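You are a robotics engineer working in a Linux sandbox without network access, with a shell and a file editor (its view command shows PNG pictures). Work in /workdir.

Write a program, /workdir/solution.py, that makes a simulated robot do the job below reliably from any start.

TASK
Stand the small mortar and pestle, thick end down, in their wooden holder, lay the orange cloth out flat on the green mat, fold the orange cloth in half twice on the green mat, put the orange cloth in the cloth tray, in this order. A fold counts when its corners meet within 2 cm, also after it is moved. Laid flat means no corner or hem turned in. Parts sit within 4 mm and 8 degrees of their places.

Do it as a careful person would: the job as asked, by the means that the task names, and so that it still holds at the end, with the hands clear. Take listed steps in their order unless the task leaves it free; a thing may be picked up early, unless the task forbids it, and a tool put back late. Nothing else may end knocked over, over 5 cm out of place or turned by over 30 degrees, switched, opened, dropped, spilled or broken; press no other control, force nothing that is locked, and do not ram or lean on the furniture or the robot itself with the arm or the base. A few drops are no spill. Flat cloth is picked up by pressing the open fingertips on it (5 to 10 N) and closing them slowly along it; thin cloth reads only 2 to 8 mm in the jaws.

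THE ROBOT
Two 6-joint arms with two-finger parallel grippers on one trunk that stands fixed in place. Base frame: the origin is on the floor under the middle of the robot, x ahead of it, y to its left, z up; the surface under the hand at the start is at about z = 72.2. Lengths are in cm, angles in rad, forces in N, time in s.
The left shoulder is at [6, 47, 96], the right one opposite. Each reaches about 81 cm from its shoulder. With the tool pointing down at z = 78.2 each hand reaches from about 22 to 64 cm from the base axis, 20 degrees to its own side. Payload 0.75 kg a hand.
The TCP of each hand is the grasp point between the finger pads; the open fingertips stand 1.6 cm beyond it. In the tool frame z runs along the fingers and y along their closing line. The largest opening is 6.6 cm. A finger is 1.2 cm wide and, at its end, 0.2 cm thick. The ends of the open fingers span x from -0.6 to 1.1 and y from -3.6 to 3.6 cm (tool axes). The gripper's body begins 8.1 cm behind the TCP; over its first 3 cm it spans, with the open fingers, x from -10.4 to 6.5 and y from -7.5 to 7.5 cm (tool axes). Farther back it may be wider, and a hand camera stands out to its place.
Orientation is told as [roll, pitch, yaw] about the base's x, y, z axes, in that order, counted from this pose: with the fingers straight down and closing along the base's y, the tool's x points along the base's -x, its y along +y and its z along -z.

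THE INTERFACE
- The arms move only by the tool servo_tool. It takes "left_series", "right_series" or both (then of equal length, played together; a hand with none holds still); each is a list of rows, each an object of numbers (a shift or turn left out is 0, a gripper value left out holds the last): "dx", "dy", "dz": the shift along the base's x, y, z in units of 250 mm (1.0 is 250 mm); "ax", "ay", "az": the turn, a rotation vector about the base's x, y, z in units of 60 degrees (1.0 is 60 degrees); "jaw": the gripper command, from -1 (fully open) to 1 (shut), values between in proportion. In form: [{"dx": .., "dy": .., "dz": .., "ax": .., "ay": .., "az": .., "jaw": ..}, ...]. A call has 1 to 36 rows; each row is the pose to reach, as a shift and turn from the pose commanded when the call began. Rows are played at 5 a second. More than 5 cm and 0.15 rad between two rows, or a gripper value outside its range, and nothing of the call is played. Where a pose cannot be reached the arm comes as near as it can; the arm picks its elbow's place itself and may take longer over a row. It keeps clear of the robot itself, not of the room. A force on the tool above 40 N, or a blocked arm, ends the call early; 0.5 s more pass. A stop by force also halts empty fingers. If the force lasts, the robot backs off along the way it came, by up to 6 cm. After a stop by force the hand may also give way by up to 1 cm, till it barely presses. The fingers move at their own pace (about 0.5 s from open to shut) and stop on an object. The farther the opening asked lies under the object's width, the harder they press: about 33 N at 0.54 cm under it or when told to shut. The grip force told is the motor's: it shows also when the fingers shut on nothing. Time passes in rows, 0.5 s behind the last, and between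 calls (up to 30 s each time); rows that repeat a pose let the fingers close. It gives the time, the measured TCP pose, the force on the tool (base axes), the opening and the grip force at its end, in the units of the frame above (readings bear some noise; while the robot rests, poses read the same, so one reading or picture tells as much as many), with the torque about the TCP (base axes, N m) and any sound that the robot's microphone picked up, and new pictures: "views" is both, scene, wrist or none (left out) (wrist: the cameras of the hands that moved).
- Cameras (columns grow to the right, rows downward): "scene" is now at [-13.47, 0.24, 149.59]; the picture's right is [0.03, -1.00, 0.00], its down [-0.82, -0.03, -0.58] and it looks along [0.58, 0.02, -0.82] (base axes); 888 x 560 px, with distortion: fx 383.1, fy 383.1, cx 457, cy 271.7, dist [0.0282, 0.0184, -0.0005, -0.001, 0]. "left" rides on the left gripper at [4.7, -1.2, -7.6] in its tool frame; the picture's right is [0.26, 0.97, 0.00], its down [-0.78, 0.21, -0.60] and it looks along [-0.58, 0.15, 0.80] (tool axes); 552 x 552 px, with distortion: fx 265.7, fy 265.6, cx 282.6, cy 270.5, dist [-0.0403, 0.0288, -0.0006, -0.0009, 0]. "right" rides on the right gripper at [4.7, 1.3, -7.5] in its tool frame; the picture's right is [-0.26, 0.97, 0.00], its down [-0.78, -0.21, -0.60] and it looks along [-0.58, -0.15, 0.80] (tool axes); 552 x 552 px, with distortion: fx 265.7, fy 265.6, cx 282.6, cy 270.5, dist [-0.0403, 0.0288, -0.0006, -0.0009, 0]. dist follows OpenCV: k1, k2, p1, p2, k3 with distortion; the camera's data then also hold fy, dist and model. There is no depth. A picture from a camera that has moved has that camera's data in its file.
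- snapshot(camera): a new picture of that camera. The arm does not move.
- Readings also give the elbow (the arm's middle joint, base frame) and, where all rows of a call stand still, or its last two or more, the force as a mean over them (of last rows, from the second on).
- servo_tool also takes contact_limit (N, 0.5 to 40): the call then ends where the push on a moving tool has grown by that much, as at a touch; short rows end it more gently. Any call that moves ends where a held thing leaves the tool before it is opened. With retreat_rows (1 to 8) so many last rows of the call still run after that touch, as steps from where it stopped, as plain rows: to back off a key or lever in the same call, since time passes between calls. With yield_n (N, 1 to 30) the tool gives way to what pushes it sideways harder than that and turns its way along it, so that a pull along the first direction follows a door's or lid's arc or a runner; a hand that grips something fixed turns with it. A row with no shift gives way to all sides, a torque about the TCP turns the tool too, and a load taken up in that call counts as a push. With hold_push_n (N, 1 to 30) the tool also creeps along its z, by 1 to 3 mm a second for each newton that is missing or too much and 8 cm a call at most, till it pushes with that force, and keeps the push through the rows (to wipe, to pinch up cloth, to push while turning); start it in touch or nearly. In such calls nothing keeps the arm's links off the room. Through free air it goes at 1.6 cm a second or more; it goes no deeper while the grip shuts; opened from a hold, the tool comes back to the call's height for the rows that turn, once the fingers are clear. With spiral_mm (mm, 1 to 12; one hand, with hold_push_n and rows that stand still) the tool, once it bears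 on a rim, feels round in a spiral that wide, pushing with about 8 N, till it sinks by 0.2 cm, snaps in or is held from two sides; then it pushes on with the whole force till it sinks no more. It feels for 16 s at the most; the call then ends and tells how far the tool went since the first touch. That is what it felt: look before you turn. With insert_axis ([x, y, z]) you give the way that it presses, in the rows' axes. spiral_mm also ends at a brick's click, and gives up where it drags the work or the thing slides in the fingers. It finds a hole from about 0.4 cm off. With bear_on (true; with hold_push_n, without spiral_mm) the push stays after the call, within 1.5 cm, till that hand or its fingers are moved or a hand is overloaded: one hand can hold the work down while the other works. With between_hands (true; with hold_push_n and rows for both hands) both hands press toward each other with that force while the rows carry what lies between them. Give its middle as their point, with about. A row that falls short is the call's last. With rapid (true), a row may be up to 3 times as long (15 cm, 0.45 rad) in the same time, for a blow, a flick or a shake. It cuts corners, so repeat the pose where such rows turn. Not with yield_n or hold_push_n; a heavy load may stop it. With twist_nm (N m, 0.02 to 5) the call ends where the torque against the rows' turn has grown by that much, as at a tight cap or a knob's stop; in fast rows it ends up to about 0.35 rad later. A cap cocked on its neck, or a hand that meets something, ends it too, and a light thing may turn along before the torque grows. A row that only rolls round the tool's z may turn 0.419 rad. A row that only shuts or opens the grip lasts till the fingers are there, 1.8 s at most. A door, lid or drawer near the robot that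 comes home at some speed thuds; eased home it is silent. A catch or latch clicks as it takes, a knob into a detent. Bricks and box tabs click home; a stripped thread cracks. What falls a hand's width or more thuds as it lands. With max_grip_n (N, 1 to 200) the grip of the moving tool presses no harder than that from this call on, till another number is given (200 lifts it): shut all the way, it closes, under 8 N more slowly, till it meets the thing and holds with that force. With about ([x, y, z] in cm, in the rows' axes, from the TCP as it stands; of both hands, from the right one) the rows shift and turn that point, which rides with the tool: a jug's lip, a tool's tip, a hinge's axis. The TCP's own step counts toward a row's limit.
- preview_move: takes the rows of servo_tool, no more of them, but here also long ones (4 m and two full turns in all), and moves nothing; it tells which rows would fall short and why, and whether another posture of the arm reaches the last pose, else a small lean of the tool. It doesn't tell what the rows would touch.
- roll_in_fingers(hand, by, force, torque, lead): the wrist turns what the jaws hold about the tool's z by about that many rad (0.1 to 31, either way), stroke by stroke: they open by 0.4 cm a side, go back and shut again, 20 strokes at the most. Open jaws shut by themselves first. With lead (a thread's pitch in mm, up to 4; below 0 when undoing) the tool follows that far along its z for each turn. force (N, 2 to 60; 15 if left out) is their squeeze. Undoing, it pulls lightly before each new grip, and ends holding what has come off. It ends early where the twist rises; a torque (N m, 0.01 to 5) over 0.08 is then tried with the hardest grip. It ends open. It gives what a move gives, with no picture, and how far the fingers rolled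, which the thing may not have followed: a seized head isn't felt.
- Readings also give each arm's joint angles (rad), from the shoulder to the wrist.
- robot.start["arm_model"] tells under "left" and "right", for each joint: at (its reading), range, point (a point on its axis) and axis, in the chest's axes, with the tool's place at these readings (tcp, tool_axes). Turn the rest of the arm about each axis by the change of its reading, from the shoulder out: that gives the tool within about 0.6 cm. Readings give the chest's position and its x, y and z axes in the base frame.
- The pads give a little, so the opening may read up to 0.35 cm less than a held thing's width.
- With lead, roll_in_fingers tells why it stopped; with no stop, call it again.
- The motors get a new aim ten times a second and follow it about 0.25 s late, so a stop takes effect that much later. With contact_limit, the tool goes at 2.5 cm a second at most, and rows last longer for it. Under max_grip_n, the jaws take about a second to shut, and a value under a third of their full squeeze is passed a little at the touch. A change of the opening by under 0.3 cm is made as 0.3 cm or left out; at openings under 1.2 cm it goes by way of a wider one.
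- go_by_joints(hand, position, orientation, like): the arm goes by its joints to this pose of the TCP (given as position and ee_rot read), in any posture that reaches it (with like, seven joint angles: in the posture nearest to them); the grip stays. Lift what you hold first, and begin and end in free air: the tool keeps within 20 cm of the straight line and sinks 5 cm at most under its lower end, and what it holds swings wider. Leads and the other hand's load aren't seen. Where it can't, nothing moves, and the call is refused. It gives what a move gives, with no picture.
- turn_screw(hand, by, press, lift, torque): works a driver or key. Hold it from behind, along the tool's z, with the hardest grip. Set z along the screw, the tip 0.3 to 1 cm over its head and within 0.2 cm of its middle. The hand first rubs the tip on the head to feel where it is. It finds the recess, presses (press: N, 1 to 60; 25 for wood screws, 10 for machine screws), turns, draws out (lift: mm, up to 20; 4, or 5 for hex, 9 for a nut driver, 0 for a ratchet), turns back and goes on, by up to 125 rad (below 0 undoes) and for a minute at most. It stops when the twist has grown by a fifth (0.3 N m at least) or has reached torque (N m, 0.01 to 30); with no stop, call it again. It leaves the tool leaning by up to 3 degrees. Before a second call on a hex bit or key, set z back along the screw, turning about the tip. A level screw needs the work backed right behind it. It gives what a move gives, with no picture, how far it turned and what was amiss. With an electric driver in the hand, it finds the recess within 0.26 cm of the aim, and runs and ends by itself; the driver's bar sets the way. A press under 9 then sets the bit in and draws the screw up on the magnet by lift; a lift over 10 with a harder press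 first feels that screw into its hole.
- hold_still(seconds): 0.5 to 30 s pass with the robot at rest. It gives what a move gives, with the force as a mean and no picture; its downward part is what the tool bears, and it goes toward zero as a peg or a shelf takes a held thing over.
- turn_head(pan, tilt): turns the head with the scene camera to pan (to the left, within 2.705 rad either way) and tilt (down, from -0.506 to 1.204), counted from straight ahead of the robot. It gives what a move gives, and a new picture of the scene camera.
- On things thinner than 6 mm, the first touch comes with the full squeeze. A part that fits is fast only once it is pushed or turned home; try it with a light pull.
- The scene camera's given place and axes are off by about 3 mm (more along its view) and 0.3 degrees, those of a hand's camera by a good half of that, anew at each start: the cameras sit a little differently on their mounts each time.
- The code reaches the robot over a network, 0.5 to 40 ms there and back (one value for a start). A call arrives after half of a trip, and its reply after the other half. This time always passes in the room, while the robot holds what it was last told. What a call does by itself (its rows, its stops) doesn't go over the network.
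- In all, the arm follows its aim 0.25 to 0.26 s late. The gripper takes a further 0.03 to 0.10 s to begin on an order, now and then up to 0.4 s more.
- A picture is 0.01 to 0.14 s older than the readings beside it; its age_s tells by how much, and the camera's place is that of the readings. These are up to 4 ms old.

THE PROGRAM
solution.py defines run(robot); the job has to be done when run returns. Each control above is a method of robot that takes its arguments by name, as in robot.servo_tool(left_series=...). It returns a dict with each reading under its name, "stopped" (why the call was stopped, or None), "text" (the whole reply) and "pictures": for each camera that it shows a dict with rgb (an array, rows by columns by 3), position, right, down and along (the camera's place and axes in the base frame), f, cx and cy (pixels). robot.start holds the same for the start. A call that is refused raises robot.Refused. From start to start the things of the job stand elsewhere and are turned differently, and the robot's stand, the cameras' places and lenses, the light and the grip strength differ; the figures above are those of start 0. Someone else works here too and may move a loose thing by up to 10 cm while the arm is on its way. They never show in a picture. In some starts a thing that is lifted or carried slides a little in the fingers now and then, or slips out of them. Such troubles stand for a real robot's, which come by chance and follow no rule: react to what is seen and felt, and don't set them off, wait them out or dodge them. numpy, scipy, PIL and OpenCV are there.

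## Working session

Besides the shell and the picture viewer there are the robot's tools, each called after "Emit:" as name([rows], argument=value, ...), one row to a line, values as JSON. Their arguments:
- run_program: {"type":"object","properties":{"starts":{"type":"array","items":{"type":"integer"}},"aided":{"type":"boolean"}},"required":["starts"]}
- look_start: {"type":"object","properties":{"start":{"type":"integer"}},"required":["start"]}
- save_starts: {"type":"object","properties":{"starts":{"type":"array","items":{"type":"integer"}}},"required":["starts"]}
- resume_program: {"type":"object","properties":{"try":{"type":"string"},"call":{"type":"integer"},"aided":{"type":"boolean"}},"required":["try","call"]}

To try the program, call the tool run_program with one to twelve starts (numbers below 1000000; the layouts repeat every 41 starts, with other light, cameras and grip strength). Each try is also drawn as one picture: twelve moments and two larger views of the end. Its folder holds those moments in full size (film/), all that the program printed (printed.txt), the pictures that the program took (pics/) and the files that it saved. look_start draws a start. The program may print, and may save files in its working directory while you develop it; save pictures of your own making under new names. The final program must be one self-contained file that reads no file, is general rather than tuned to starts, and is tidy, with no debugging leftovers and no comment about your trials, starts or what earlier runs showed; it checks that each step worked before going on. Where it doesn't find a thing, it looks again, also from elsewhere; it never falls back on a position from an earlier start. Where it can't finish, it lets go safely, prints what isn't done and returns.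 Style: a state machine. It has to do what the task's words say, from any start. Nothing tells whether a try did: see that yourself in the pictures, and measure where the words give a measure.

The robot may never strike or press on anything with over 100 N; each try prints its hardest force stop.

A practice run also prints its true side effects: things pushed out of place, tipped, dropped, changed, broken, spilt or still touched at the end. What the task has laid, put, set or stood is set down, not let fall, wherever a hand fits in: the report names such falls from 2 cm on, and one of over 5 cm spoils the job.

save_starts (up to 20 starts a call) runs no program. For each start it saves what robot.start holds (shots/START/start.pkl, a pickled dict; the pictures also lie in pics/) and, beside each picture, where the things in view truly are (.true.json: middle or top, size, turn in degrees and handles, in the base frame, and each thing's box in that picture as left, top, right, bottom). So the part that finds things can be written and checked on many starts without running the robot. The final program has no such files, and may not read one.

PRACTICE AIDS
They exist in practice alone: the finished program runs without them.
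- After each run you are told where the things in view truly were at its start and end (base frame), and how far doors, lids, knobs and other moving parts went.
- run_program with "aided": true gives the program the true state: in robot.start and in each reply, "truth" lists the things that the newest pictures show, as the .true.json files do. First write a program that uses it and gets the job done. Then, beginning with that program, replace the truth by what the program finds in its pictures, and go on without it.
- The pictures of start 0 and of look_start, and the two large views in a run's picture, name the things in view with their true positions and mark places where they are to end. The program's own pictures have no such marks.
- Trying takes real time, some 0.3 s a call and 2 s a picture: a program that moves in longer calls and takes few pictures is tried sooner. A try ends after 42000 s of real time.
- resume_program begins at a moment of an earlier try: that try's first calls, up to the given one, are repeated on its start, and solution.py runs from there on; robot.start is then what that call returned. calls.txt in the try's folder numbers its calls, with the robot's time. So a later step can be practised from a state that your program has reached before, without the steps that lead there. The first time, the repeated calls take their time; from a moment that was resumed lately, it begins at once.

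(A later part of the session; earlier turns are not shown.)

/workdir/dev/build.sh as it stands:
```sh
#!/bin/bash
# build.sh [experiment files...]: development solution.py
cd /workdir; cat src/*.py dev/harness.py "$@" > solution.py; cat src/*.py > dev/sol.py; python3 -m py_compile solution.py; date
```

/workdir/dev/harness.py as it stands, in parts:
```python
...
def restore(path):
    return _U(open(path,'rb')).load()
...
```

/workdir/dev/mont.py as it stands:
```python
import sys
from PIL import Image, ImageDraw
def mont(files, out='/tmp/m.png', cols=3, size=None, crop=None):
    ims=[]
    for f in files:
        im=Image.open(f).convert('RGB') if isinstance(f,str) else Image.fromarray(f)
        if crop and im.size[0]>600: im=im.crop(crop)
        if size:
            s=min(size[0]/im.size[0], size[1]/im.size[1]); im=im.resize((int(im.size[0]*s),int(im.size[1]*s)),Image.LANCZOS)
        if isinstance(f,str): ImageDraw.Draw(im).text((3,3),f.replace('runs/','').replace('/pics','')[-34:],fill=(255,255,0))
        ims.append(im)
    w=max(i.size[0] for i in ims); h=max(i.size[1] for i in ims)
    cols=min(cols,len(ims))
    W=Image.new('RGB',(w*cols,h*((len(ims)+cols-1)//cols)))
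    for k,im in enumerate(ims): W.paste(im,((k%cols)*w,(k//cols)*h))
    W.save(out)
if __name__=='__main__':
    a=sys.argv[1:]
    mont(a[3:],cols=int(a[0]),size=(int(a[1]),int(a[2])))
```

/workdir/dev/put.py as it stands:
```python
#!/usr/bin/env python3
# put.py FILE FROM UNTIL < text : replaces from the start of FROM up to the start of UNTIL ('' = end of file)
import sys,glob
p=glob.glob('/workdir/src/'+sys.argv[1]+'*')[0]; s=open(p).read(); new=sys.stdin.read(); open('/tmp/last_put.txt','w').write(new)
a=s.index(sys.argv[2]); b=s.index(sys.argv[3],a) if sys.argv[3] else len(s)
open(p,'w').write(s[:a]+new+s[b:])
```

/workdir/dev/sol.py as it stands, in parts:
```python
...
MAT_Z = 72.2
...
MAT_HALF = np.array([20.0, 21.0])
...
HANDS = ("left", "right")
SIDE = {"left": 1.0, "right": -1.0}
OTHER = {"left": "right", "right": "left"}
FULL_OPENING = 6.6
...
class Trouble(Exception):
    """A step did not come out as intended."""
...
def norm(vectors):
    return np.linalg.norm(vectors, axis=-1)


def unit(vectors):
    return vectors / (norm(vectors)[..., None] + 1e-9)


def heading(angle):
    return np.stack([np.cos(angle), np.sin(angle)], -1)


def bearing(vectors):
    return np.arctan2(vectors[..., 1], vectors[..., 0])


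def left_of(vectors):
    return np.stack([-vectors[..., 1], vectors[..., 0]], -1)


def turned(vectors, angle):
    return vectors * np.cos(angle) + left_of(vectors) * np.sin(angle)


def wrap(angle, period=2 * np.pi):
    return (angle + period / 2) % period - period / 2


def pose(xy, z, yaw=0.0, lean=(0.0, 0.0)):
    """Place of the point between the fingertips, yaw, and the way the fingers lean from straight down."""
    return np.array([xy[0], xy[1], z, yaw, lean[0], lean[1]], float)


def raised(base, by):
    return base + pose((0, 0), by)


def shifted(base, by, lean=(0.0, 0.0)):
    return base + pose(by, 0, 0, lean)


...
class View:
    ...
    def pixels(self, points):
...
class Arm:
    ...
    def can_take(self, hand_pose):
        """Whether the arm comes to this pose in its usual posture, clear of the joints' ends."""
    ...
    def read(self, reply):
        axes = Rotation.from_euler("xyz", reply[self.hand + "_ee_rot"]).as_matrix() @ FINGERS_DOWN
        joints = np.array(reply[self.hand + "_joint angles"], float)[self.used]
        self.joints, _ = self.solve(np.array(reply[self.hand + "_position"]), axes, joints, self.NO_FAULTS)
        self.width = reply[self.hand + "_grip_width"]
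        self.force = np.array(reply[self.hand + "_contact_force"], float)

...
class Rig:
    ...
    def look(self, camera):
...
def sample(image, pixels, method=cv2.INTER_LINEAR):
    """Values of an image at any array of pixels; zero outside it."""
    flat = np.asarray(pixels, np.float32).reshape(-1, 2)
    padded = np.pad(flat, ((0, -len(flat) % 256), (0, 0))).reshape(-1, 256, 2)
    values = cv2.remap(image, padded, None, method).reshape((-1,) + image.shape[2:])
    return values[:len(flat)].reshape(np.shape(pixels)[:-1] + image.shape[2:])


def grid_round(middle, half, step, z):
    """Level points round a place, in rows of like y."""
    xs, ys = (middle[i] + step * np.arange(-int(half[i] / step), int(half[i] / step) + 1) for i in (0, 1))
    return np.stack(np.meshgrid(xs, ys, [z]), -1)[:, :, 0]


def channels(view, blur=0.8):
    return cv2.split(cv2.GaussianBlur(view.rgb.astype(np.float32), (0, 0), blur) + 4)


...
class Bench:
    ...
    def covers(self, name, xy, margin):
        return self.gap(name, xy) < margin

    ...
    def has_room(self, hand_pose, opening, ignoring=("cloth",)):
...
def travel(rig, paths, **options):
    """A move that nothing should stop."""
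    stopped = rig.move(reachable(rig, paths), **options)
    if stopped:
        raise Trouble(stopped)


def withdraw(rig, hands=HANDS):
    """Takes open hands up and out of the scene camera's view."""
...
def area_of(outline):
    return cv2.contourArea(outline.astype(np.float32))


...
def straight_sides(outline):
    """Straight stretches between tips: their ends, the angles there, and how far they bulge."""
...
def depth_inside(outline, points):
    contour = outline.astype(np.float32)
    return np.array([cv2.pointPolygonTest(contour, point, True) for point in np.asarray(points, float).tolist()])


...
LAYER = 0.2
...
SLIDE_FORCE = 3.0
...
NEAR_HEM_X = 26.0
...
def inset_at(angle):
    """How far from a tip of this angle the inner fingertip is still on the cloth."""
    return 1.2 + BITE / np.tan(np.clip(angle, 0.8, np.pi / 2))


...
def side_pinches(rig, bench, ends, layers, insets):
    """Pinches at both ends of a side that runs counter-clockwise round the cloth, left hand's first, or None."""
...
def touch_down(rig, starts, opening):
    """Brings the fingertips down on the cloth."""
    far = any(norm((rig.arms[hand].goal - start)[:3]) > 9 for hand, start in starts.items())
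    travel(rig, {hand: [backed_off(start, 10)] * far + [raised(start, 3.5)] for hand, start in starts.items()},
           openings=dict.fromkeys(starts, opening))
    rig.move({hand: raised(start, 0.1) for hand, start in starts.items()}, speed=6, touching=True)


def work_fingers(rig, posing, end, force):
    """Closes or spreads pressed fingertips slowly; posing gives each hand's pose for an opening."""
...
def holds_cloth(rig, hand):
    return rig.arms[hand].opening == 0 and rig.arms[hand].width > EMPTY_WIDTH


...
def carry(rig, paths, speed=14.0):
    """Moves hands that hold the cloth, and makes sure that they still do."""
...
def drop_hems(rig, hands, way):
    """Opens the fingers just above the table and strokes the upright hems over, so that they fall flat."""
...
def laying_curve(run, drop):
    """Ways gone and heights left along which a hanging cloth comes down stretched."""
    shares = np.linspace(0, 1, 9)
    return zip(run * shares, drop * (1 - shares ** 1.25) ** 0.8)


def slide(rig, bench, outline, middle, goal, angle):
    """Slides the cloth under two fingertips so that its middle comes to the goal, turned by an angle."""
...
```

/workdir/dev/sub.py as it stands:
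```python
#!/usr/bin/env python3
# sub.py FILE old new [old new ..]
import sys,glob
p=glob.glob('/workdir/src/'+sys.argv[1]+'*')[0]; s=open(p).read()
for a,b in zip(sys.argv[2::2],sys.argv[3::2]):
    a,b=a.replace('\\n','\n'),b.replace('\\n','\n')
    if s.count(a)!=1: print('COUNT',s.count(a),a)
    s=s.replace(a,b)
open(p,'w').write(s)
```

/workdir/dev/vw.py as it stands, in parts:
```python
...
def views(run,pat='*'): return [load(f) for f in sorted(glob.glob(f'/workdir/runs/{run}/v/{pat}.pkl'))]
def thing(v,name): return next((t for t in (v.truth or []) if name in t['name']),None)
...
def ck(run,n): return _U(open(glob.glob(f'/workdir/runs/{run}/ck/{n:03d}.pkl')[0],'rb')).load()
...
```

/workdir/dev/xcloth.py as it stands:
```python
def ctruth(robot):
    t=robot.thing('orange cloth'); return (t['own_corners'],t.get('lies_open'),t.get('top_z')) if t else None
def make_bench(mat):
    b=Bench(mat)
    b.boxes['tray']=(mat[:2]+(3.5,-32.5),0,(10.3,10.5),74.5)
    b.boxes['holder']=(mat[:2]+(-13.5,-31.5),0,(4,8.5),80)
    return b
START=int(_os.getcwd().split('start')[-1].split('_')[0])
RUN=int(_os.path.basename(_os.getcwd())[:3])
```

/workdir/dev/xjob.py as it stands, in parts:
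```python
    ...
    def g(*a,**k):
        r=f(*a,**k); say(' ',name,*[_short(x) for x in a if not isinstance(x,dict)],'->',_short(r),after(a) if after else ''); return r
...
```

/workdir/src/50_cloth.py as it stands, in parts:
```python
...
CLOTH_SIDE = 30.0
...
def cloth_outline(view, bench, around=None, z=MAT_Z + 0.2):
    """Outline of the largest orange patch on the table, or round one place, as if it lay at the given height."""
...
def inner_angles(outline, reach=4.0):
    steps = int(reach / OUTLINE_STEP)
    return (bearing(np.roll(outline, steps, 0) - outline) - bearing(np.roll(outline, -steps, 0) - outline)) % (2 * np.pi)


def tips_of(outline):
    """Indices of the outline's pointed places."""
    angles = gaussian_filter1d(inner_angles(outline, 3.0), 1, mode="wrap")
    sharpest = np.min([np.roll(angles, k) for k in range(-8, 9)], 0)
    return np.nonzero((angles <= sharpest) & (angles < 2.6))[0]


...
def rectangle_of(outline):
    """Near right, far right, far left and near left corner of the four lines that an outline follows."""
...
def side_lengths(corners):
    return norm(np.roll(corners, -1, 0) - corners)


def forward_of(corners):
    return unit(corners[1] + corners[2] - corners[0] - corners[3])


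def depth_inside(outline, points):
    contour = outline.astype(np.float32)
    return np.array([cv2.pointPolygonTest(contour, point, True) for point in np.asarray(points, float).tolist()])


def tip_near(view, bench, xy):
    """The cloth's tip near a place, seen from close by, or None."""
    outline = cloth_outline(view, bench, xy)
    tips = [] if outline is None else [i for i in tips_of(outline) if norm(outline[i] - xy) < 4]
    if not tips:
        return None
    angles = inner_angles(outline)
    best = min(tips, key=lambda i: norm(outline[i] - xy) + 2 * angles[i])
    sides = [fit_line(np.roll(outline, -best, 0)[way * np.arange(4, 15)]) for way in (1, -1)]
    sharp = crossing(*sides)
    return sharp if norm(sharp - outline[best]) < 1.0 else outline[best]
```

View /tmp/m.png

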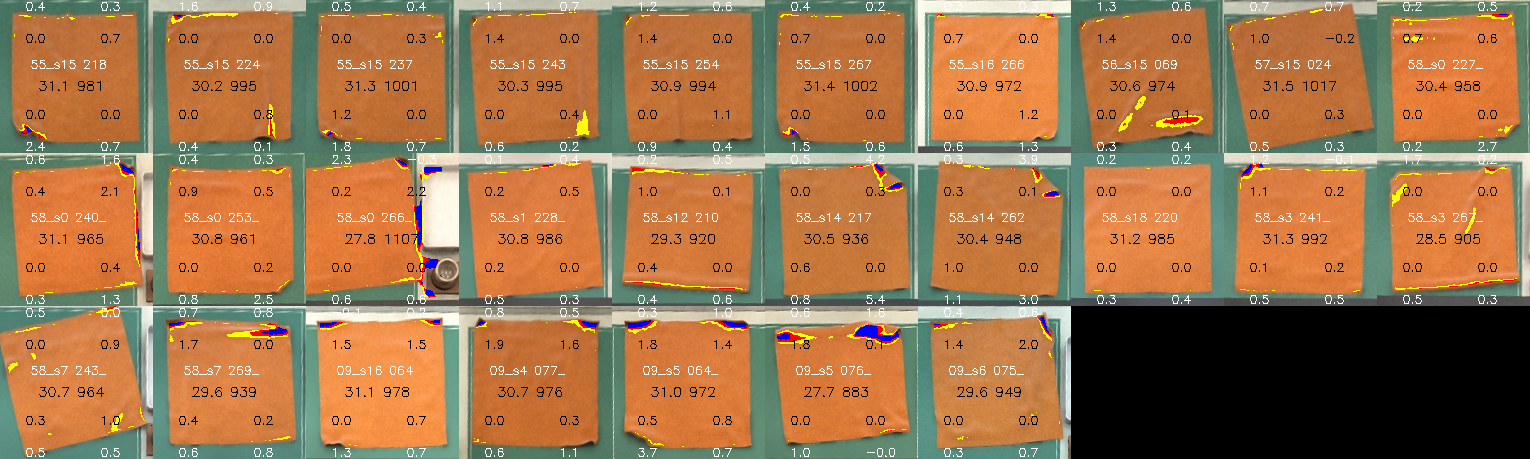

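```bash
cd /workdir; cat > dev/t.py <<'E'
from vw import *
import top,json,re
rows=[]
for d in sorted(glob.glob('/workdir/runs/058*')+glob.glob('/workdir/runs/055*')):
  run=d.split('/')[-1]; seen=[]
  for n in re.findall(r'\[(\d+) t=[^\]]*\] checkpoint (?:spread|fold)',open(d+'/log.txt').read()):
    job,_=ck(run,int(n)); v=views(run,f'{int(n):03d}_scene')[0]; C=np.array(thing(v,'orange cloth')['own_corners'])[:,:2]; o=job.outline
    if any(abs(area_of(o)-a)<12 for a in seen) or area_of(o)>850: continue
    seen.append(area_of(o))
    red=cv2.GaussianBlur(v.rgb[...,0].astype(np.float32),(0,0),0.7); g=grid_round(o.mean(0),(19,19),0.5,72.4)
    ins=(depth_inside(o,g[...,:2].reshape(-1,2))>0.5).reshape(g.shape[:2]); lvl=np.percentile(sample(red,v.pixels(g))[ins],70)
    for ends,ang,bulge in straight_sides(o):
        L=norm(ends[1]-ends[0]); w=unit(ends[1]-ends[0]); out=-left_of(w)
        if L<24 or L>38 or out[0]>0.5: continue
        ids=[np.argmin(norm(C-e)) for e in ends]; ds=[norm(C-e).min() for e in ends]
        i,j=[np.argmin(norm(o-e)) for e in ends]; b=np.roll(o,-i,0)[6:(j-i)%len(o)-6]
        sh=[np.mean(1-sample(red,v.pixels(np.column_stack([b-k*out,[72.4]*len(b)])))/lvl) for k in (0.5,1.5,2.5)]
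        rows.append((int((ids[0]-ids[1])%2==1 and max(ds)<3.2),L,f'{run[1:3]}_{run[9:]}.{n} L{L:.1f} a{ang[0]:.1f} {ang[1]:.1f} b{bulge:.1f} sh {100*sh[0]:.0f} {100*sh[1]:.0f} {100*sh[2]:.0f} d{ds[0]:.0f} {ds[1]:.0f}'))
for r in sorted(rows): print(r[0],r[2])
E
cd dev; python3 t.py
```

```text
0 55_15.186 L24.0 a1.4 2.0 b1.7 sh 23 8 8 d1 10
0 58_13.274 L24.0 a1.4 1.7 b0.4 sh 7 6 7 d6 0
0 58_7.230 L24.4 a2.4 1.6 b0.9 sh 1 -1 1 d5 0
0 55_11.252 L24.5 a1.8 1.7 b0.4 sh 4 1 2 d7 1
0 55_16.187 L24.5 a2.3 2.4 b0.6 sh 27 7 -2 d8 9
0 58_14.204 L24.7 a1.7 2.4 b0.5 sh 2 -0 -1 d0 6
0 58_18.194 L24.8 a1.9 2.4 b2.5 sh 16 21 25 d4 2
0 58_14.230 L24.9 a2.6 1.9 b2.3 sh 18 2 0 d7 13
0 55_11.216 L25.1 a2.0 1.8 b1.8 sh 5 2 4 d5 0
0 55_11.222 L25.2 a1.8 1.8 b1.1 sh 4 0 1 d6 0
0 55_11.188 L25.2 a2.0 1.7 b1.5 sh 7 4 5 d5 1
0 55_8.241 L25.5 a2.3 1.9 b2.1 sh 6 -1 1 d5 1
0 55_11.216 L26.0 a1.8 2.7 b2.1 sh 12 12 15 d0 2
0 55_15.180 L27.0 a2.1 2.2 b1.7 sh 19 8 10 d4 10
0 58_1.189 L28.0 a1.5 1.7 b1.5 sh 1 3 16 d4 1
0 58_8.209 L28.1 a1.7 2.4 b2.0 sh 14 1 3 d4 9
0 55_14.235 L28.4 a2.0 1.8 b1.6 sh 4 2 6 d7 1
0 58_6.224 L29.5 a2.3 1.7 b1.8 sh 4 5 5 d8 3
0 58_13.196 L29.5 a2.6 1.6 b1.6 sh 12 3 7 d3 4
0 55_13.245 L29.6 a1.7 2.0 b2.1 sh 8 -1 3 d4 6
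0 55_14.223 L29.7 a1.3 2.2 b1.2 sh 16 3 0 d1 12
0 58_17.204 L29.8 a1.6 1.9 b0.6 sh 5 3 3 d15 9
0 55_15.199 L30.1 a1.7 2.0 b1.0 sh 4 9 11 d10 1
0 55_11.175 L30.2 a2.0 1.8 b0.4 sh 21 -0 -5 d2 8
0 55_16.247 L30.2 a1.6 2.0 b0.5 sh 2 9 11 d9 0
0 58_12.184 L30.5 a1.8 1.9 b1.9 sh 19 2 -2 d2 7
0 55_13.226 L30.6 a1.6 2.3 b1.6 sh 22 4 1 d4 8
0 58_6.185 L30.8 a1.2 2.0 b1.1 sh 3 3 5 d1 8
0 58_6.198 L30.8 a1.9 1.8 b1.3 sh 3 6 6 d7 3
0 58_1.202 L31.0 a1.4 2.0 b0.8 sh 3 5 8 d2 9
0 58_14.230 L31.1 a1.6 1.9 b1.9 sh 15 1 -1 d1 13
0 55_6.187 L31.1 a1.5 2.5 b1.9 sh 20 7 10 d4 11
0 55_6.204 L31.3 a1.6 2.5 b1.1 sh 15 3 2 d3 11
0 58_7.210 L31.5 a1.9 1.8 b2.5 sh 24 20 17 d3 1
0 58_6.211 L32.0 a0.9 1.8 b1.5 sh 5 7 9 d2 7
0 58_17.217 L32.1 a1.3 1.9 b1.7 sh 3 0 1 d2 13
0 58_3.195 L32.2 a1.7 2.1 b1.2 sh 13 -2 2 d3 3
0 55_6.181 L32.6 a1.5 2.3 b1.3 sh 14 -0 1 d3 8
0 55_14.229 L33.1 a1.4 2.2 b2.5 sh 8 2 6 d1 11
0 58_13.196 L33.5 a1.5 1.6 b1.9 sh 11 3 5 d4 4
0 58_1.215 L34.5 a1.6 2.4 b1.8 sh 11 9 10 d1 3
0 55_7.258 L36.8 a1.4 2.3 b1.8 sh 11 1 2 d1 7
0 55_7.241 L37.4 a1.4 2.2 b2.1 sh 7 -0 1 d0 6
1 58_14.204 L25.5 a1.6 1.7 b1.5 sh 3 1 1 d1 0
1 55_13.251 L27.0 a1.3 1.6 b0.6 sh 4 8 10 d0 2
1 58_6.224 L27.1 a1.7 1.8 b1.3 sh 5 4 3 d3 0
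1 58_6.198 L27.1 a1.4 1.8 b0.6 sh 3 2 2 d0 0
1 58_6.198 L27.2 a1.8 1.4 b2.2 sh 16 14 11 d3 0
1 55_8.247 L27.2 a2.2 2.0 b1.7 sh 5 3 2 d2 1
1 58_3.254 L27.4 a2.3 2.2 b2.4 sh 19 8 4 d1 3
1 58_7.230 L27.5 a1.6 1.3 b1.7 sh 5 4 6 d0 1
1 58_6.172 L27.8 a1.8 1.5 b1.5 sh 8 5 6 d3 0
1 55_13.245 L27.8 a1.6 1.6 b1.4 sh 1 1 3 d0 0
1 58_13.274 L27.8 a1.7 1.8 b2.4 sh 8 8 4 d0 1
1 58_13.261 L28.2 a1.7 1.4 b1.6 sh 19 5 -2 d2 1
1 58_6.211 L28.2 a1.7 1.7 b0.7 sh 4 4 3 d0 2
1 55_15.199 L28.5 a2.0 1.7 b2.0 sh 11 7 6 d1 0
1 58_12.197 L28.7 a1.6 1.7 b0.4 sh 6 2 3 d1 0
1 58_1.215 L29.7 a1.6 2.8 b1.6 sh 7 8 11 d1 2
1 58_6.224 L29.7 a1.8 1.9 b0.8 sh 4 4 3 d0 1
1 58_7.256 L30.3 a1.3 1.9 b0.5 sh 6 2 3 d1 1
1 58_1.202 L30.3 a1.8 1.8 b0.5 sh 4 2 1 d1 1
1 55_11.188 L30.5 a1.7 2.0 b0.9 sh 4 -1 -2 d1 1
1 58_0.214 L30.6 a1.9 1.6 b2.3 sh 16 5 3 d1 1
1 55_16.241 L30.8 a1.6 1.7 b2.2 sh 7 4 4 d3 2
1 58_3.208 L30.8 a1.7 1.8 b0.9 sh 4 -2 -1 d1 1
1 58_17.204 L31.0 a1.7 1.8 b1.3 sh 3 0 0 d1 1
1 55_16.247 L31.0 a1.7 1.6 b1.0 sh 1 -1 -1 d1 1
1 55_11.252 L31.0 a1.7 1.8 b0.9 sh 5 2 2 d1 1
1 58_17.217 L31.1 a1.7 1.4 b1.4 sh 3 0 0 d1 1
1 55_16.206 L31.1 a1.6 1.8 b0.8 sh 3 -0 -0 d2 1
1 58_12.197 L31.2 a1.7 1.8 b1.0 sh 5 0 -0 d0 0
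1 58_6.185 L31.2 a1.8 1.4 b0.7 sh 3 3 3 d0 0
1 58_3.228 L31.2 a2.2 1.6 b2.2 sh 8 1 -1 d2 1
1 58_8.252 L31.6 a1.7 1.7 b0.7 sh 2 1 1 d0 0
1 55_15.199 L31.7 a1.7 1.6 b0.5 sh 4 1 1 d0 0
1 58_18.207 L31.8 a1.7 1.7 b1.8 sh 1 -1 -0 d1 0
1 58_3.228 L31.8 a1.6 1.6 b1.5 sh 4 0 1 d1 1
```

```bash
cd /workdir; grep -n -A12 "^def sample\|^def fit_line\|^def grid_round" src/20_mat.py | grep -v '^--' | cut -d- -f2- | head -40; cat src/45_stand.py; dev/lg 058_start11 . 250 | sed -n '/^\[13[0-9]/,$p' | grep -v LOOK | head -40; sed -n 86,91p runs/058_start6/trace.txt
```

```text
10:def sample(image, pixels, method=cv2.INTER_LINEAR):
    """Values of an image at any array of pixels; zero outside it."""
    flat = np.asarray(pixels, np.float32).reshape(-1, 2)
    padded = np.pad(flat, ((0, -len(flat) % 256), (0, 0))).reshape(-1, 256, 2)
    values = cv2.remap(image, padded, None, method).reshape((-1,) + image.shape[2:])
    return values[:len(flat)].reshape(np.shape(pixels)[:-1] + image.shape[2:])


18:def grid_round(middle, half, step, z):
    """Level points round a place, in rows of like y."""
    xs, ys = (middle[i] + step * np.arange(-int(half[i] / step), int(half[i] / step) + 1) for i in (0, 1))
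    return np.stack(np.meshgrid(xs, ys, [z]), -1)[:, :, 0]


def channels(view, blur=0.8):
    return cv2.split(cv2.GaussianBlur(view.rgb.astype(np.float32), (0, 0), blur) + 4)


def outlines(mask, least_area):
    """Outer outlines of a mask's parts, the largest first."""
    found = cv2.findContours(mask.astype(np.uint8), cv2.RETR_EXTERNAL, cv2.CHAIN_APPROX_NONE)[0]
45:def fit_line(points):
    """A point on, and the direction of, the line that most of the points follow."""
    line = cv2.fitLine(np.asarray(points, np.float32), cv2.DIST_L1, 0, 0.001, 0.001).ravel().astype(float)
    return line[2:], line[:2]


def crossing(first, second):
    normals = left_of(np.array([first[1], second[1]]))
    return np.linalg.lstsq(normals, [normals[0] @ first[0], normals[1] @ second[0]], rcond=None)[0]


# ---------------------------------------------------------------- the mat, and calibration on it

# ---------------------------------------------------------------- handling the stone pieces

LOOKOUT_Z = 87.0
RELAY = np.array([28.0, 0.0, MAT_Z])
CANTS = sorted(0.15 * np.arange(-15, 16), key=abs)


def lookout(hand, place, aside=0.0):
    return pose(place[:2] + (1.5, aside), LOOKOUT_Z, -0.26 * SIDE[hand])


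def views_round(rig, place):
    """Pictures of a place from either side of it."""
    hand = "left" if place[1] > 4 else "right"
    withdraw(rig, [OTHER[hand]])
    views = []
    for aside in np.copysign(6, rig.arms[hand].goal[1] - place[1]) * np.array([1, -1]):
        now = rig.arms[hand].goal
        travel(rig, {hand: [raised(now, max(0, LOOKOUT_Z - 3 - now[2])), lookout(hand, place, aside)]},
               openings={hand: FULL_OPENING})
        views.append(rig.look(hand))
    return views


def best_hold(rig, bench, hand, piece, foot, axis, cant):
    """The pose with the most room in which the fingers hold a piece at an angle to its axis, or None."""
    usual = -0.26 * SIDE[hand]
    tilt = np.arccos(axis[2])
    if tilt < 0.15:
        ways = [(usual + turn_by, cant) for turn_by in np.linspace(-1.8, 1.8, 19)]
    else:
        ways = [(usual + wrap(bearing(-way * axis) - usual), cant + way * tilt) for way in (1, -1)]
    middle = foot + piece.held_at * axis

    def crowding(way):
        fingers = middle[:2] + np.outer((1, -1), left_of(heading(way[0]))) * piece.opening / 2
        gap = min(bench.gap(name, fingers).min() for name in ("cloth", "mortar", "pestle") if name != piece.name)
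        return abs(way[0] - usual) - min(gap, 3.0)

    for yaw, pitch in sorted(ways, key=crowding):
        hold = backed_off(pose(middle, middle[2], yaw, pitch * heading(yaw)), -np.interp(abs(cant), (0, 0.7), (piece.bite, 0.5)))
        if (abs(pitch) < 1.2 and bench.has_room(hold, piece.opening, ("cloth", "holder", "tray", piece.name))
                and all(rig.arms[hand].can_take(raised(hold, by)) for by in (0, 6))):
            return hold
    return None


def plan_transfer(rig, bench, hand, piece, source, target):
    """The hand's poses for picking a piece up and for putting it down, or None."""
    for cant in CANTS:
        ends = [best_hold(rig, bench, hand, piece, *place, cant) for place in (source, target)]
        if all(end is not None for end in ends) \
                and rig.allows(hand, [end + pose(-0.5 * AHEAD, by) for end in ends for by in (6, -0.8, 6)]):
            return ends
    return None


def pick_up(rig, bench, hand, piece, place, hold):
    """Grips a piece; returns how far the hand is off its planned hold, in the tool's axes."""
    arm = rig.arms[hand]
    over = backed_off(hold, 4.5)
    travel(rig, {hand: [raised(over, max(0, LOOKOUT_Z - 3 - over[2])), over]}, openings={hand: FULL_OPENING})
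    rig.settle([hand])
    view = rig.look(hand)
    score, foot, _ = fit_piece([(view, stone_map(view, bench))], piece, *place, 2)
    if score < 0.3 or norm(foot - place[0]) > 0.6:
        raise Trouble(f"the {piece.name} is not where it was")
    rig.grip({hand: piece.opening})
    if rig.move({hand: hold}, speed=5):
        raise Trouble(f"the fingers did not get round the {piece.name}")
    rig.settle([hand])
    off = (arm.measured() - hold)[:3] @ tool_axes(hold) * (1, 0, 1)
    rig.grip({hand: piece.width - 1.0}, steps=6)
    rig.grip({hand: 0.0})
    if abs(arm.width - piece.width) > 0.8:
        raise Trouble(f"the {piece.name} is not in the fingers")
    return off


def convey(rig, bench, hand, piece, end, hanging):
    """Carries a piece that hangs so far under the fingertips to above a pose, as low as things allow."""
    arm = rig.arms[hand]
    for _ in range(3):
        path = np.linspace(arm.goal, end, int(norm((end - arm.goal)[:2]) / 2.5) + 2)
        path[:, 2] = bench.skyline(path, 6.5) + hanging + 2.2
        stopped = rig.move(reachable(rig, {hand: path}), speed=14)
        if arm.width < piece.width - 0.9:
            raise Trouble(f"the {piece.name} slipped out of the fingers")
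        if not stopped:
            return
    raise Trouble(stopped)


def set_down(rig, hand, hold, rim):
    """Lowers a held piece past a rim of that height till it stands; returns how far the hand stayed above the pose."""
    arm = rig.arms[hand]
    rig.move({hand: raised(hold, rim + 2.1)}, speed=6)
    rig.settle([hand], 0.2 if rim else 0.6)
    rig.move({hand: raised(hold, rim + 1.5)}, touching=True)
    unloaded = max(arm.force[2], 0.0)
    for height in np.arange(rim + 1.15, -0.8, -0.35):
        if rig.move({hand: raised(hold, height)}, touching=True) or arm.force[2] > unloaded + (9 if rim else 4):
            break
    return arm.measured()[2] - hold[2]


def let_go(rig, hand, opening):
    rig.grip({hand: min(rig.arms[hand].width + 0.4, opening)})
    rig.grip({hand: opening}, steps=3)
    travel(rig, {hand: backed_off(rig.arms[hand].goal, 4.5)}, speed=6)


[130 t=151 r=162] seek_piece [['', '<552>'], ['', '<552>']] mortar [33.67, 55.15] [[0.0, 0.0, 1.0]] 2 -> [0.15, [36.01, 55.24, 72.0], [0.0, 0.0, 1.0]] 
[130 t=151 r=162] seek_piece [['', '<552>'], ['', '<552>']] mortar [33.67, 55.15] [[0.0, 0.0, 1.0]] 3 0.0 -> [0.15, [36.09, 55.43, 72.0], [0.0, -0.02, 1.0]] 
[130 t=151 r=162] seek_piece [['', '<552>'], ['', '<552>']] mortar [33.67, 55.15] [[0.0, 0.0, 1.0]] 5 1.0 -> [0.0, None, None] 
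[130 t=151 r=162] seek_piece [['', '<552>'], ['', '<552>']] pestle [33.67, 55.15] [[0.0, 0.0, 1.0]] 2 -> [0.72, [33.76, 55.31, 72.0], [0.0, 0.0, 1.0]] 
[130 t=151 r=162] spot_pieces ['', ''] [33.67, 55.15] -> {'pestle': [[33.76, 55.31, 72.0], [0.0, 0.0, 1.0]]} [[27.9, -19.3, 74.5], 0, [34.3, 55.0, 75.5], 0, [28.0, -23.5, 73.7], 0]
[130 t=151 r=162] checkpoint relay_piece
[131 t=151 r=162] TEXT every row is in reach
[131 t=151 r=162] plan_transfer left pestle [[33.76, 55.31, 72.0], [0.0, 0.0, 1.0]] [[28.0, 0.0, 72.2], [0.0, 0.0, 1.0]] -> [[33.76, 55.31, 75.6, -0.26, 0.0, 0.0], [28.0, 0.0, 75.8, -0.26, 0.0, 0.0]] 
[133 t=153 r=164] lastlook 0.71 [-0.07, -0.03, 0.0] [[27.9, -19.3, 74.5], 0, [34.3, 55.0, 75.5], 0, [28.0, -23.5, 73.7], 0]
[137 t=159 r=168] pick_up left pestle [[33.76, 55.31, 72.0], [0.0, 0.0, 1.0]] [33.76, 55.31, 75.6, -0.26, 0.0, 0.0] -> [0.05, 0.0, -0.04] [1.39, 6.38]
[138 t=163 r=172] STOPPED stopped in row 16 left hand: the held thing left the tool; the commanded pose is now the measured one
[138 t=163 r=172] TROUBLE the pestle slipped out of the fingers
[140 t=164 r=174] checkpoint survey
[142 t=167 r=176] find_holder -> [[28.09, -23.22], 1.57] [[27.9, -19.3, 74.5], 0, [32.6, 37.4, 72.9], 94, [28.0, -23.5, 73.7], 0]
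[143 t=167 r=179] find_tray -> [[44.84, -24.4], -0.04] 
[144 t=167 r=181] checkpoint find_piece
[148 t=172 r=185] seek_piece [['', '<552>'], ['', '<552>']] mortar [31.57, 32.3] [[0.0, 0.0, 1.0]] 2 -> [0.11, [32.28, 37.2, 72.0], [0.0, 0.0, 1.0]] 
[148 t=172 r=185] seek_piece [['', '<552>'], ['', '<552>']] mortar [31.57, 32.3] [[0.0, 0.0, 1.0]] 3 0.0 -> [0.12, [32.25, 37.17, 72.0], [0.0, 0.04, 1.0]] 
[148 t=172 r=185] seek_piece [['', '<552>'], ['', '<552>']] mortar [31.57, 32.3] [[0.0, 0.0, 1.0]] 5 1.0 -> [0.18, [33.7, 36.01, 72.55], [0.03, 0.17, 0.99]] 
[148 t=172 r=185] seek_piece [['', '<552>'], ['', '<552>']] pestle [31.57, 32.3] [[0.0, 0.0, 1.0]] 2 -> [0.31, [31.76, 37.14, 72.0], [0.0, 0.0, 1.0]] 
[148 t=172 r=186] seek_piece [['', '<552>'], ['', '<552>']] pestle [31.57, 32.3] .. 3 0.0 -> [0.9, [32.62, 41.25, 73.0], [-0.09, -1.0, 0.0]] 
[148 t=172 r=186] spot_pieces ['', ''] [31.57, 32.3] -> {'pestle': [[32.62, 41.25, 73.0], [-0.09, -1.0, 0.0]]} [[27.9, -19.3, 74.5], 0, [32.6, 37.4, 72.9], 94, [28.0, -23.5, 73.7], 0]
[152 t=176 r=190] seek_piece [['', '<552>'], ['', '<552>']] mortar [32.3, 37.77] [[0.0, 0.0, 1.0]] 2 -> [0.08, [32.26, 38.66, 72.0], [0.0, 0.0, 1.0]] 
[152 t=176 r=190] seek_piece [['', '<552>'], ['', '<552>']] mortar [32.3, 37.77] [[0.0, 0.0, 1.0]] 3 0.0 -> [0.11, [32.53, 37.29, 72.14], [0.0, 0.41, 0.91]] 
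[152 t=176 r=190] seek_piece [['', '<552>'], ['', '<552>']] mortar [32.3, 37.77] [[0.0, 0.0, 1.0]] 5 1.0 -> [0.08, [32.56, 38.95, 72.27], [0.1, -0.1, 0.99]] 
[152 t=176 r=190] seek_piece [['', '<552>'], ['', '<552>']] pestle [32.3, 37.77] [[0.0, 0.0, 1.0]] 2 -> [0.39, [32.03, 38.48, 72.0], [0.0, 0.0, 1.0]] 
[152 t=176 r=190] seek_piece [['', '<552>'], ['', '<552>']] pestle [32.3, 37.77] .. 3 0.0 -> [0.91, [32.58, 41.34, 73.0], [-0.09, -1.0, 0.0]] 
[152 t=176 r=190] spot_pieces ['', ''] [32.3, 37.77] -> {'pestle': [[32.58, 41.34, 73.0], [-0.09, -1.0, 0.0]]} [[27.9, -19.3, 74.5], 0, [32.6, 37.4, 72.9], 94, [28.0, -23.5, 73.7], 0]
[152 t=176 r=190] checkpoint relay_piece
[153 t=176 r=191] TEXT every row is in reach
[153 t=176 r=191] plan_transfer left pestle [[32.58, 41.34, 73.0], [-0.09, -1.0, 0.0]] [[28.0, 0.0, 72.2], [0.0, 0.0, 1.0]] -> [[32.15, 36.32, 72.66, 1.49, 0.07, 0.82], [27.66, -0.05, 77.23, 0.14, -0.74, -0.1]] 
[157 t=183 r=196] lastlook 0.84 [0.08, 1.04, 0.0] [[27.9, -19.3, 74.5], 0, [32.6, 37.4, 72.9], 94, [28.0, -23.5, 73.7], 0]
[157 t=183 r=196] TROUBLE the pestle is not where it was
[159 t=184 r=197] checkpoint survey
[161 t=189 r=202] find_holder -> [[28.09, -23.22], 1.57] [[27.9, -19.3, 74.5], 0, [32.6, 37.4, 72.9], 94, [28.0, -23.5, 73.7], 0]
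[162 t=189 r=205] find_tray -> [[44.84, -24.4], -0.04] 
[163 t=189 r=206] checkpoint find_piece
[167 t=194 r=210] seek_piece [['', '<552>'], ['', '<552>']] mortar [32.28, 37.85] [[0.0, 0.0, 1.0]] 2 -> [0.07, [32.94, 38.73, 72.0], [0.0, 0.0, 1.0]] 
[167 t=194 r=210] seek_piece [['', '<552>'], ['', '<552>']] mortar [32.28, 37.85] [[0.0, 0.0, 1.0]] 3 0.0 -> [0.12, [32.44, 37.4, 72.02], [0.0, 0.15, 0.99]] 
[167 t=194 r=211] seek_piece [['', '<552>'], ['', '<552>']] mortar [32.28, 37.85] [[0.0, 0.0, 1.0]] 5 1.0 -> [0.09, [32.37, 38.08, 73.85], [-0.26, 0.24, 0.94]] 
86 servo_tool 100.8 | r [28.25, -19.36, 76.21] F[1.0, 1.0, 3.4] w5.49 
87 servo_tool 101.5 | r [28.25, -19.38, 75.84] F[-0.1, 0.1, 3.0] w5.49 
88 servo_tool 102.2 | r [28.27, -19.32, 75.75] F[-2.1, -3.6, 11.6] w5.49 
89 servo_tool 103.0 | r [28.31, -19.26, 75.72] F[-1.2, -2.6, -0.2] w6.22 
90 servo_tool 104.6 | r [28.29, -19.29, 75.72] F[-1.4, -2.0, -0.6] w6.6 
91 servo_tool 106.3 | r [28.38, -19.11, 80.37] F[-0.7, -0.6, -6.1] w6.6 
```

```bash
cd /workdir
dev/sub.py 50 'CLOTH_SIDE = 30.0' 'CLOTH_SIDE = 31.2'
dev/put.py 50 'def straight_sides' 'def rectangle_of' <<'E'
def depth_inside(outline, points):
    contour = outline.astype(np.float32)
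    return np.array([cv2.pointPolygonTest(contour, point, True) for point in np.asarray(points, float).tolist()])


def places_inside(outline, margin, step):
    low, high = outline.min(0), outline.max(0)
    places = np.mgrid[low[0]:high[0]:step, low[1]:high[1]:step].reshape(2, -1).T
    return places[depth_inside(outline, places) > margin]


def shading(view, outline):
    """A function that tells how much darker than its level parts the cloth looks in given places."""
    red = channels(view)[0]

    def brightness(places):
        return sample(red, view.pixels(np.insert(places, 2, MAT_Z + 0.2, axis=-1)))

    level = np.percentile(brightness(places_inside(outline, 0.5, 0.8)), 65)
    return lambda places: 1 - brightness(places) / level


def likely_hems(outline, shade):
    """Straight stretches between tips: how unlike a whole hem each looks, its ends, and the angles there."""
    angles = inner_angles(outline)
    for first, second in product(tips_of(outline), repeat=2):
        ends, at_ends = outline[[first, second]], angles[[first, second]]
        inward, length = left_of(unit(ends[1] - ends[0])), norm(ends[1] - ends[0])
        between = np.roll(outline, -first, 0)[:(second - first) % len(outline) + 1]
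        bulge = np.abs((between - ends[0]) @ inward).max()
        if length > 12.5 and bulge < 3.0:
            rounded = np.clip(shade(between[6:-6] + 0.5 * inward).mean() - 0.06, 0, 0.1)
            doubt = 0.06 * abs(length - CLOTH_SIDE) + 0.2 * max(0, length - CLOTH_SIDE - 1)
            yield doubt + 0.8 * np.abs(at_ends - 1.62).sum() + 0.3 * bulge + 10 * rounded, ends, at_ends


E
python3 - <<'E'
p='/workdir/src/50_cloth.py'; s=open(p).read()
a=s.rindex('def depth_inside'); b=s.index('def tip_near')
open(p,'w').write(s[:a]+'@@\n'+s[b:])
E
dev/put.py 50 '@@' 'def tip_near' <<'E'
def tucks_of(outline, shade):
    """Where a nearly square cloth is turned in or up: the place that it should reach, the way there, and how far."""
    corners = rectangle_of(outline)
    lengths, middle = side_lengths(corners), corners.mean(0)
    ways = unit(np.roll(corners, -1, 0) - corners)
    shares = np.linspace(0.05, 0.95, 5)
    hems = [corners[i] + np.outer(shares * lengths[i], ways[i]) for i in range(4)]
    unevenness = [shade(hems[i] + np.arange(0.5, 4, 0.25)[:, None, None] * left_of(ways[i])).std(0).sum() for i in range(4)]
    for i in np.argsort(unevenness)[::-1]:
        missing = CLOTH_SIDE - np.interp(shares, (0, 1), lengths[[i - 1, i - 3]])
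        if missing.max() > 1.4:
            out = -left_of(ways[i])
            return [(place + short * out, out, short) for place, short in zip(hems[i], missing) if short > 0.8]
    places = places_inside(outline, 0.5, 0.25)
    dark = places[(shade(places) > 0.21) & (depth_inside(outline, places) < 4)]
    tucks = []
    for corner, depth in zip(corners, depth_inside(outline, corners)):
        near = norm(dark - corner) < 7
        if depth < -1.2 or near.sum() > 6:
            tucks.append((corner, unit(corner - middle), max(1.5, -depth)))
        dark = dark[~near]
    return tucks + [(place, -left_of(way), 1.5) for hem, way in zip(hems, ways) for place in hem[1:-1]
                    if np.sum(norm(dark - place) < 4) > 15]


E
dev/put.py 60 'def astride' 'def touch_down' <<'E'
def astride(rig, bench, hands, places, way, z):
    """A hand and its pose at the first place, with level fingertips that close along a way and suit all places."""
    for lean, hand, half in product(sorted(0.05 * np.arange(-13, 14), key=abs), hands, (0, np.pi)):
        usual = -0.8 * SIDE[hand]
        yaw = usual + wrap(wrap(bearing(left_of(way)) - usual, np.pi) + half)
        poses = [pose(xy, z + 0.4 * abs(lean), yaw, lean * left_of(way)) for xy in places]
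        if all(bench.has_room(each, FULL_OPENING) and rig.arms[hand].can_take(raised(each, -0.5)) for each in poses):
            return hand, poses[0]
    return None, None


E
dev/put.py 60 'def iron' 'def carry' <<'E'
def iron(rig, bench, planted, way, layers):
    """Holds the cloth down with one fingertip while the other smooths its top layer along a way, if there is room."""
    first = 1.3
    hands = sorted(HANDS, key=lambda hand: -SIDE[hand] * planted[1])
    hand, start = astride(rig, bench, hands, planted + np.outer((first, FULL_OPENING), way) / 2, way, MAT_Z + layers * LAYER)

    def posed(opening):
        return shifted(start, way * (opening - first) / 2, way * (0.12 - 0.06 * layers) / opening)

    if hand:
        withdraw(rig, [OTHER[hand]])
        touch_down(rig, {hand: posed(first)}, first)
        work_fingers(rig, {hand: posed}, FULL_OPENING, SLIDE_FORCE)
        travel(rig, {hand: raised(rig.arms[hand].goal, 3.5)})


E
dev/sub.py 60 '    low, high = outline.min(0), outline.max(0)\n    spots = np.mgrid[low[0]:high[0]:0.7, low[1]:high[1]:0.7].reshape(2, -1).T\n    spots = spots[depth_inside(outline, spots) > 2.6] - middle' '    spots = places_inside(outline, 2.6, 0.7) - middle' \
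'    rig.move(paths, speed=8, touching=True, hold_push_n=SLIDE_FORCE)\n    withdraw' '    taut = {hand: [shifted(each, -PRESS_DRIFT * rig.arms[hand].outward(each)) for each in path[1:]]\n            for hand, path in paths.items()}\n    rig.move(taut, speed=8, touching=True, hold_push_n=SLIDE_FORCE)\n    withdraw' \
'EMPTY_WIDTH = 0.06' 'PRESS_DRIFT = 0.5\nEMPTY_WIDTH = 0.06' 'NEAR_HEM_X = 26.0' 'NEAR_HEM_X = 27.2' \
'def fits(self, rig, bench):' 'def fits(self, rig, bench, most_lean=0.5):' \
'for self.lean in np.arange(self.lean, 0.7, 0.04):' 'least_lean = self.lean if self.lean > 0.1 else -most_lean\n        for self.lean in sorted(np.arange(least_lean, most_lean, 0.04), key=lambda lean: abs(lean - self.lean)):' \
'            pinch.aim(rig.look(pinch.hand), bench)\n' '            pinch.aim(rig.look(pinch.hand), bench)\n            if not pinch.fits(rig, bench, 0.7, spare=0.0):\n                raise Trouble("there is no room to take the cloth")\n' \
'most_lean=0.5):' 'most_lean=0.5, spare=0.5):' \
'if all(bench.has_room(each, self.opening) and rig.arms[self.hand].can_take(each) for each in poses):' 'if all(bench.has_room(each, self.opening, spare=spare - 0.5)\n                   and arm.can_take(shifted(each, spare * arm.outward(each))) for each in poses):' \
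'        least_lean = self.lean' '        arm = rig.arms[self.hand]\n        least_lean = self.lean' \
'            if hands_apart([pinch.closing(0.0) for pinch in pair]) and all(\n                    abs(pinch.closing(0.0)[3] + squaring(pair)) < 2 and pinch.fits(rig, bench) for pinch in pair):' '            if all(abs(pinch.closing(0.0)[3] + squaring(pair)) < 2 and pinch.fits(rig, bench) for pinch in pair) \
                    and hands_apart([pinch.closing(0.0) for pinch in pair]):'
dev/sub.py 30 'ignoring=("cloth",)):' 'ignoring=("cloth",), spare=0.0):' '(x < DECK_X) & (z < DECK_Z) | (x > self.mat[0] + MAT_HALF[0] + 4)' '(x < DECK_X + spare) & (z < DECK_Z)\n        blocked |= x > self.mat[0] + MAT_HALF[0] + np.where(z < MAT_Z + 4, 4, 6.5) - spare' 'self.covers(name, points, 0.7)' 'self.covers(name, points, 0.7 + spare)'
dev/put.py 80 '    def see_cloth' '    def draw_out' <<'E'
    def see_cloth(self):
        withdraw(self.rig)
        view = self.rig.look("scene")
        self.outline = cloth_outline(view, self.bench)
        if self.outline is None:
            raise Trouble("the cloth is not in sight")
        self.shade = shading(view, self.outline)
        self.open_share = area_of(self.outline) / CLOTH_SIDE ** 2
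        return self.outline

    def lane(self, aside=3.5):
        """The y on which the cloth is laid and folded: on the mat, and near the robot's middle."""
        return np.clip(0.0, self.bench.mat[1] - aside, self.bench.mat[1] + aside)

    def judge_cloth(self):
        """Chooses the next step toward a flat cloth; one that brings no gain gives way to a more thorough one."""
        self.see_cloth()
        if self.open_share > 0.86 and len(self.smoothed) < 4:
            if not tucks_of(self.outline, self.shade):
                return self.centre_on_mat
            if len(self.smoothed) < 2 or self.open_share > self.smoothed[-1] + 0.01:
                return self.smooth
        stuck = len(self.spread_from) > 1 and self.open_share < min(0.86, self.spread_from[-2] + 0.05)
        return self.spread if self.draws and len(self.spread_from) < 6 and not stuck else self.draw_out

E
dev/put.py 80 '    def lay_from_tip' '        take_hems(rig, bench, pinches)' <<'E'
    def lay_from_tip(self):
        """Hangs the cloth from one hand and draws it out to the left across the mat, so that a corner trails."""
        rig = self.rig
        hand = next(hand for hand in HANDS if holds_cloth(rig, hand))
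        now = rig.arms[hand].goal
        yaw, run = (-0.3, 45) if hand == "left" else (0.0, 24)
        way = left_of(heading(yaw))
        start = np.array([36.0, max(self.bench.mat[1] - 17, -13.0)])
        above = (now[:2] + start) / 2
        carry(rig, {hand: pose(0.6 * now[:2] + 0.4 * above, max(now[2], 95), yaw)})
        carry(rig, {hand: [pose(above, 114, yaw), pose(start, 114, yaw)]}, speed=18)
        carry(rig, {hand: [pose(start + gone * way, MAT_Z + 1.2 + left, yaw) for gone, left in laying_curve(run, 38)]})
        drop_hems(rig, [hand], way)
        self.draws = 1 if self.spread_from else self.draws + 1
        self.laid_along, self.spread_from, self.smoothed = way, [], []
        return self.judge_cloth

    def spread(self):
        """Hangs the cloth from both ends of the side that looks most like a hem, and lays it on the mat."""
        rig, bench = self.rig, self.bench
        hems = []
        for doubt, ends, angles in likely_hems(self.outline, self.shade):
            out = -left_of(unit(ends[1] - ends[0]))
            doubt += 2 * max(0.0, out @ self.laid_along - 0.4) + 0.1 * out[0] + self.dice.uniform(0, 0.1)
            if doubt < 0.8 + 0.7 * self.draws + 1.2 * bool(self.spread_from):
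                hems.append((doubt, ends, angles, out))
        for _, ends, angles, out in sorted(hems, key=lambda hem: hem[0]):
            plans = (side_pinches(rig, bench, ends, 1, inset_at(angles) + more) for more in product((0, 2.3), repeat=2))
            pinches = next(filter(None, plans), None)
            if pinches:
                break
            if self.open_share > 0.62 and not self.slid:
                self.slid, middle, angle = True, self.outline.mean(0), wrap(np.pi - bearing(out))
                goal = (NEAR_HEM_X + 1, self.lane(2)) - turned(ends.mean(0) - middle, angle)
                slide(rig, bench, self.outline, middle, goal, angle)
                return self.judge_cloth
        else:
            return self.draw_out
        self.spread_from.append(self.open_share)
        self.smoothed, self.slid = [], False
E
dev/put.py 80 '    def line_up' '    def fold(' <<'E'
    def smooth(self):
        """Strokes the corners and hems that are turned in outward, with the cloth where the hands have room."""
        self.smoothed.append(self.open_share)
        self.line_up(NEAR_HEM_X - 1.0, 1.5)
        for end, way, depth in tucks_of(self.outline, self.shade):
            behind = max(2 * depth + 2.0, 6.0)
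            for back in np.linspace(behind, 6.0, 1 + int(np.ceil((behind - 6.4) / 3.5))):
                iron(self.rig, self.bench, end - back * way, way, 1)
        return self.judge_cloth

    def line_up(self, near_x, leeway):
        """Slides the flat or once folded cloth till its long sides run ahead from a near side at about this x."""
        for _ in range(4):
            corners = rectangle_of(self.outline)
            lengths, angle = side_lengths(corners), -bearing(forward_of(corners))
            if lengths[0] < 0.7 * lengths[1]:
                angle += np.pi / 2
            folded = lengths.min() < 0.7 * lengths.max()
            goal = np.array([near_x + (lengths.max() if folded else lengths[0]) / 2, self.lane(4 if folded else 2)])
            off = np.abs(corners.mean(0) - goal)
            if off[0] + abs(angle) * lengths.min() / 2 < leeway and off[1] < 2.5:
                return corners
            slide(self.rig, self.bench, self.outline, corners.mean(0), goal, angle)
            self.see_cloth()
        raise Trouble("the cloth does not slide into place")

    def centre_on_mat(self):
        """Makes sure that all of the flat cloth lies on the mat."""
        corners = rectangle_of(self.outline)
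        if not self.bench.covers("mat", corners, -0.3).all():
            goal = np.array([self.bench.mat[0] + MAT_HALF[0] - CLOTH_SIDE / 2 - 1.5, self.lane(2)])
            middle = corners[1:3].mean(0) - forward_of(corners) * CLOTH_SIDE / 2
            slide(self.rig, self.bench, self.outline, middle, goal, -bearing(forward_of(corners)))
            self.see_cloth()
            return self.centre_on_mat
        return self.fold_once

E
dev/sub.py 80 '        self.areas = []\n' '        self.shade, self.open_share = None, 0.0\n        self.draws, self.spread_from, self.smoothed, self.slid = 0, [], [], False\n' 'corners = self.line_up()' 'corners = self.line_up(NEAR_HEM_X + 0.8 * layers, 1.3)' \
'run = NEAR_HEM_X + CLOTH_SIDE - BITE - start[0] + np.clip(bench.mat[0] - 38, 0, 1)' 'run = NEAR_HEM_X + CLOTH_SIDE - BITE - start[0] + np.clip(bench.mat[0] - 38, 0, 1.2)' \
'- trailing + 6 * pinch.lean + self.dice.uniform(0, 2), pinch))' '- trailing + 6 * abs(pinch.lean) + 25 * (hand == "right")\n                                + self.dice.uniform(0, 2), pinch))'
cat > dev/e25.py <<'E'
def main(robot):
    job,_=restore(sorted(_gl.glob(f'/workdir/runs/058_start{START}/ck/*.pkl'))[-1]); job.smoothed=[]; job.line_up=lambda *a:0
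    for k in range(2):
        job.see_cloth(); job.smooth()
    job.see_cloth(); tucks_of(job.outline,job.shade)
E
echo "_watch('tucks_of')" >> dev/xjob.py
dev/build.sh dev/xcloth.py dev/xjob.py dev/e25.py
```

```text
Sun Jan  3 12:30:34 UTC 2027
```

Emit:
resume_program(try="058_start0", call=266, aided=true)

```text
start 0: the program ran to its end; ended at 401 s after 8 calls; force stops 0; side effects: none; picture: runs/061_start0/film.png
truly, at the start (base frame, cm): small cream mortar middle [32.1, 36.3, 73.7], turned 0.0 degrees; small cream pestle middle [24.6, 53.8, 75.5], turned 50.0 degrees; orange cloth middle [47.8, 42.5, 74.2], its own corners [[53.9, 39.0, 72.4], [45.2, 35.8, 72.1], [47.1, 39.7, 79.6], [51.4, 54.2, 72.1]], 23% lying open; green mat top [41.5, 8.0, 72.2], turned -90.0 degrees; cloth tray top [45.0, -24.5, 72.4], turned -90.0 degrees; wooden mortar holder middle [28.0, -23.5, 73.7], turned -90.0 degrees; cloth tray middle [45.0, -24.5, 73.2], turned -90.0 degrees
truly, at the end (base frame, cm): small cream mortar middle [28.2, -19.4, 74.5], turned 0.0 degrees; small cream pestle middle [28.2, -28.5, 76.3], turned 51.0 degrees; orange cloth middle [41.5, 2.9, 72.3], its own corners [[55.4, 20.2, 72.5], [24.1, 16.6, 72.3], [27.9, -14.3, 72.3], [58.3, -10.3, 74.0]], 100% lying open; green mat top [41.5, 8.0, 72.2], turned -90.0 degrees; cloth tray top [45.0, -24.5, 72.4], turned -90.0 degrees; wooden mortar holder middle [28.2, -23.7, 73.7], turned -90.0 degrees; cloth tray middle [45.0, -24.5, 73.2], turned -90.0 degrees
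```

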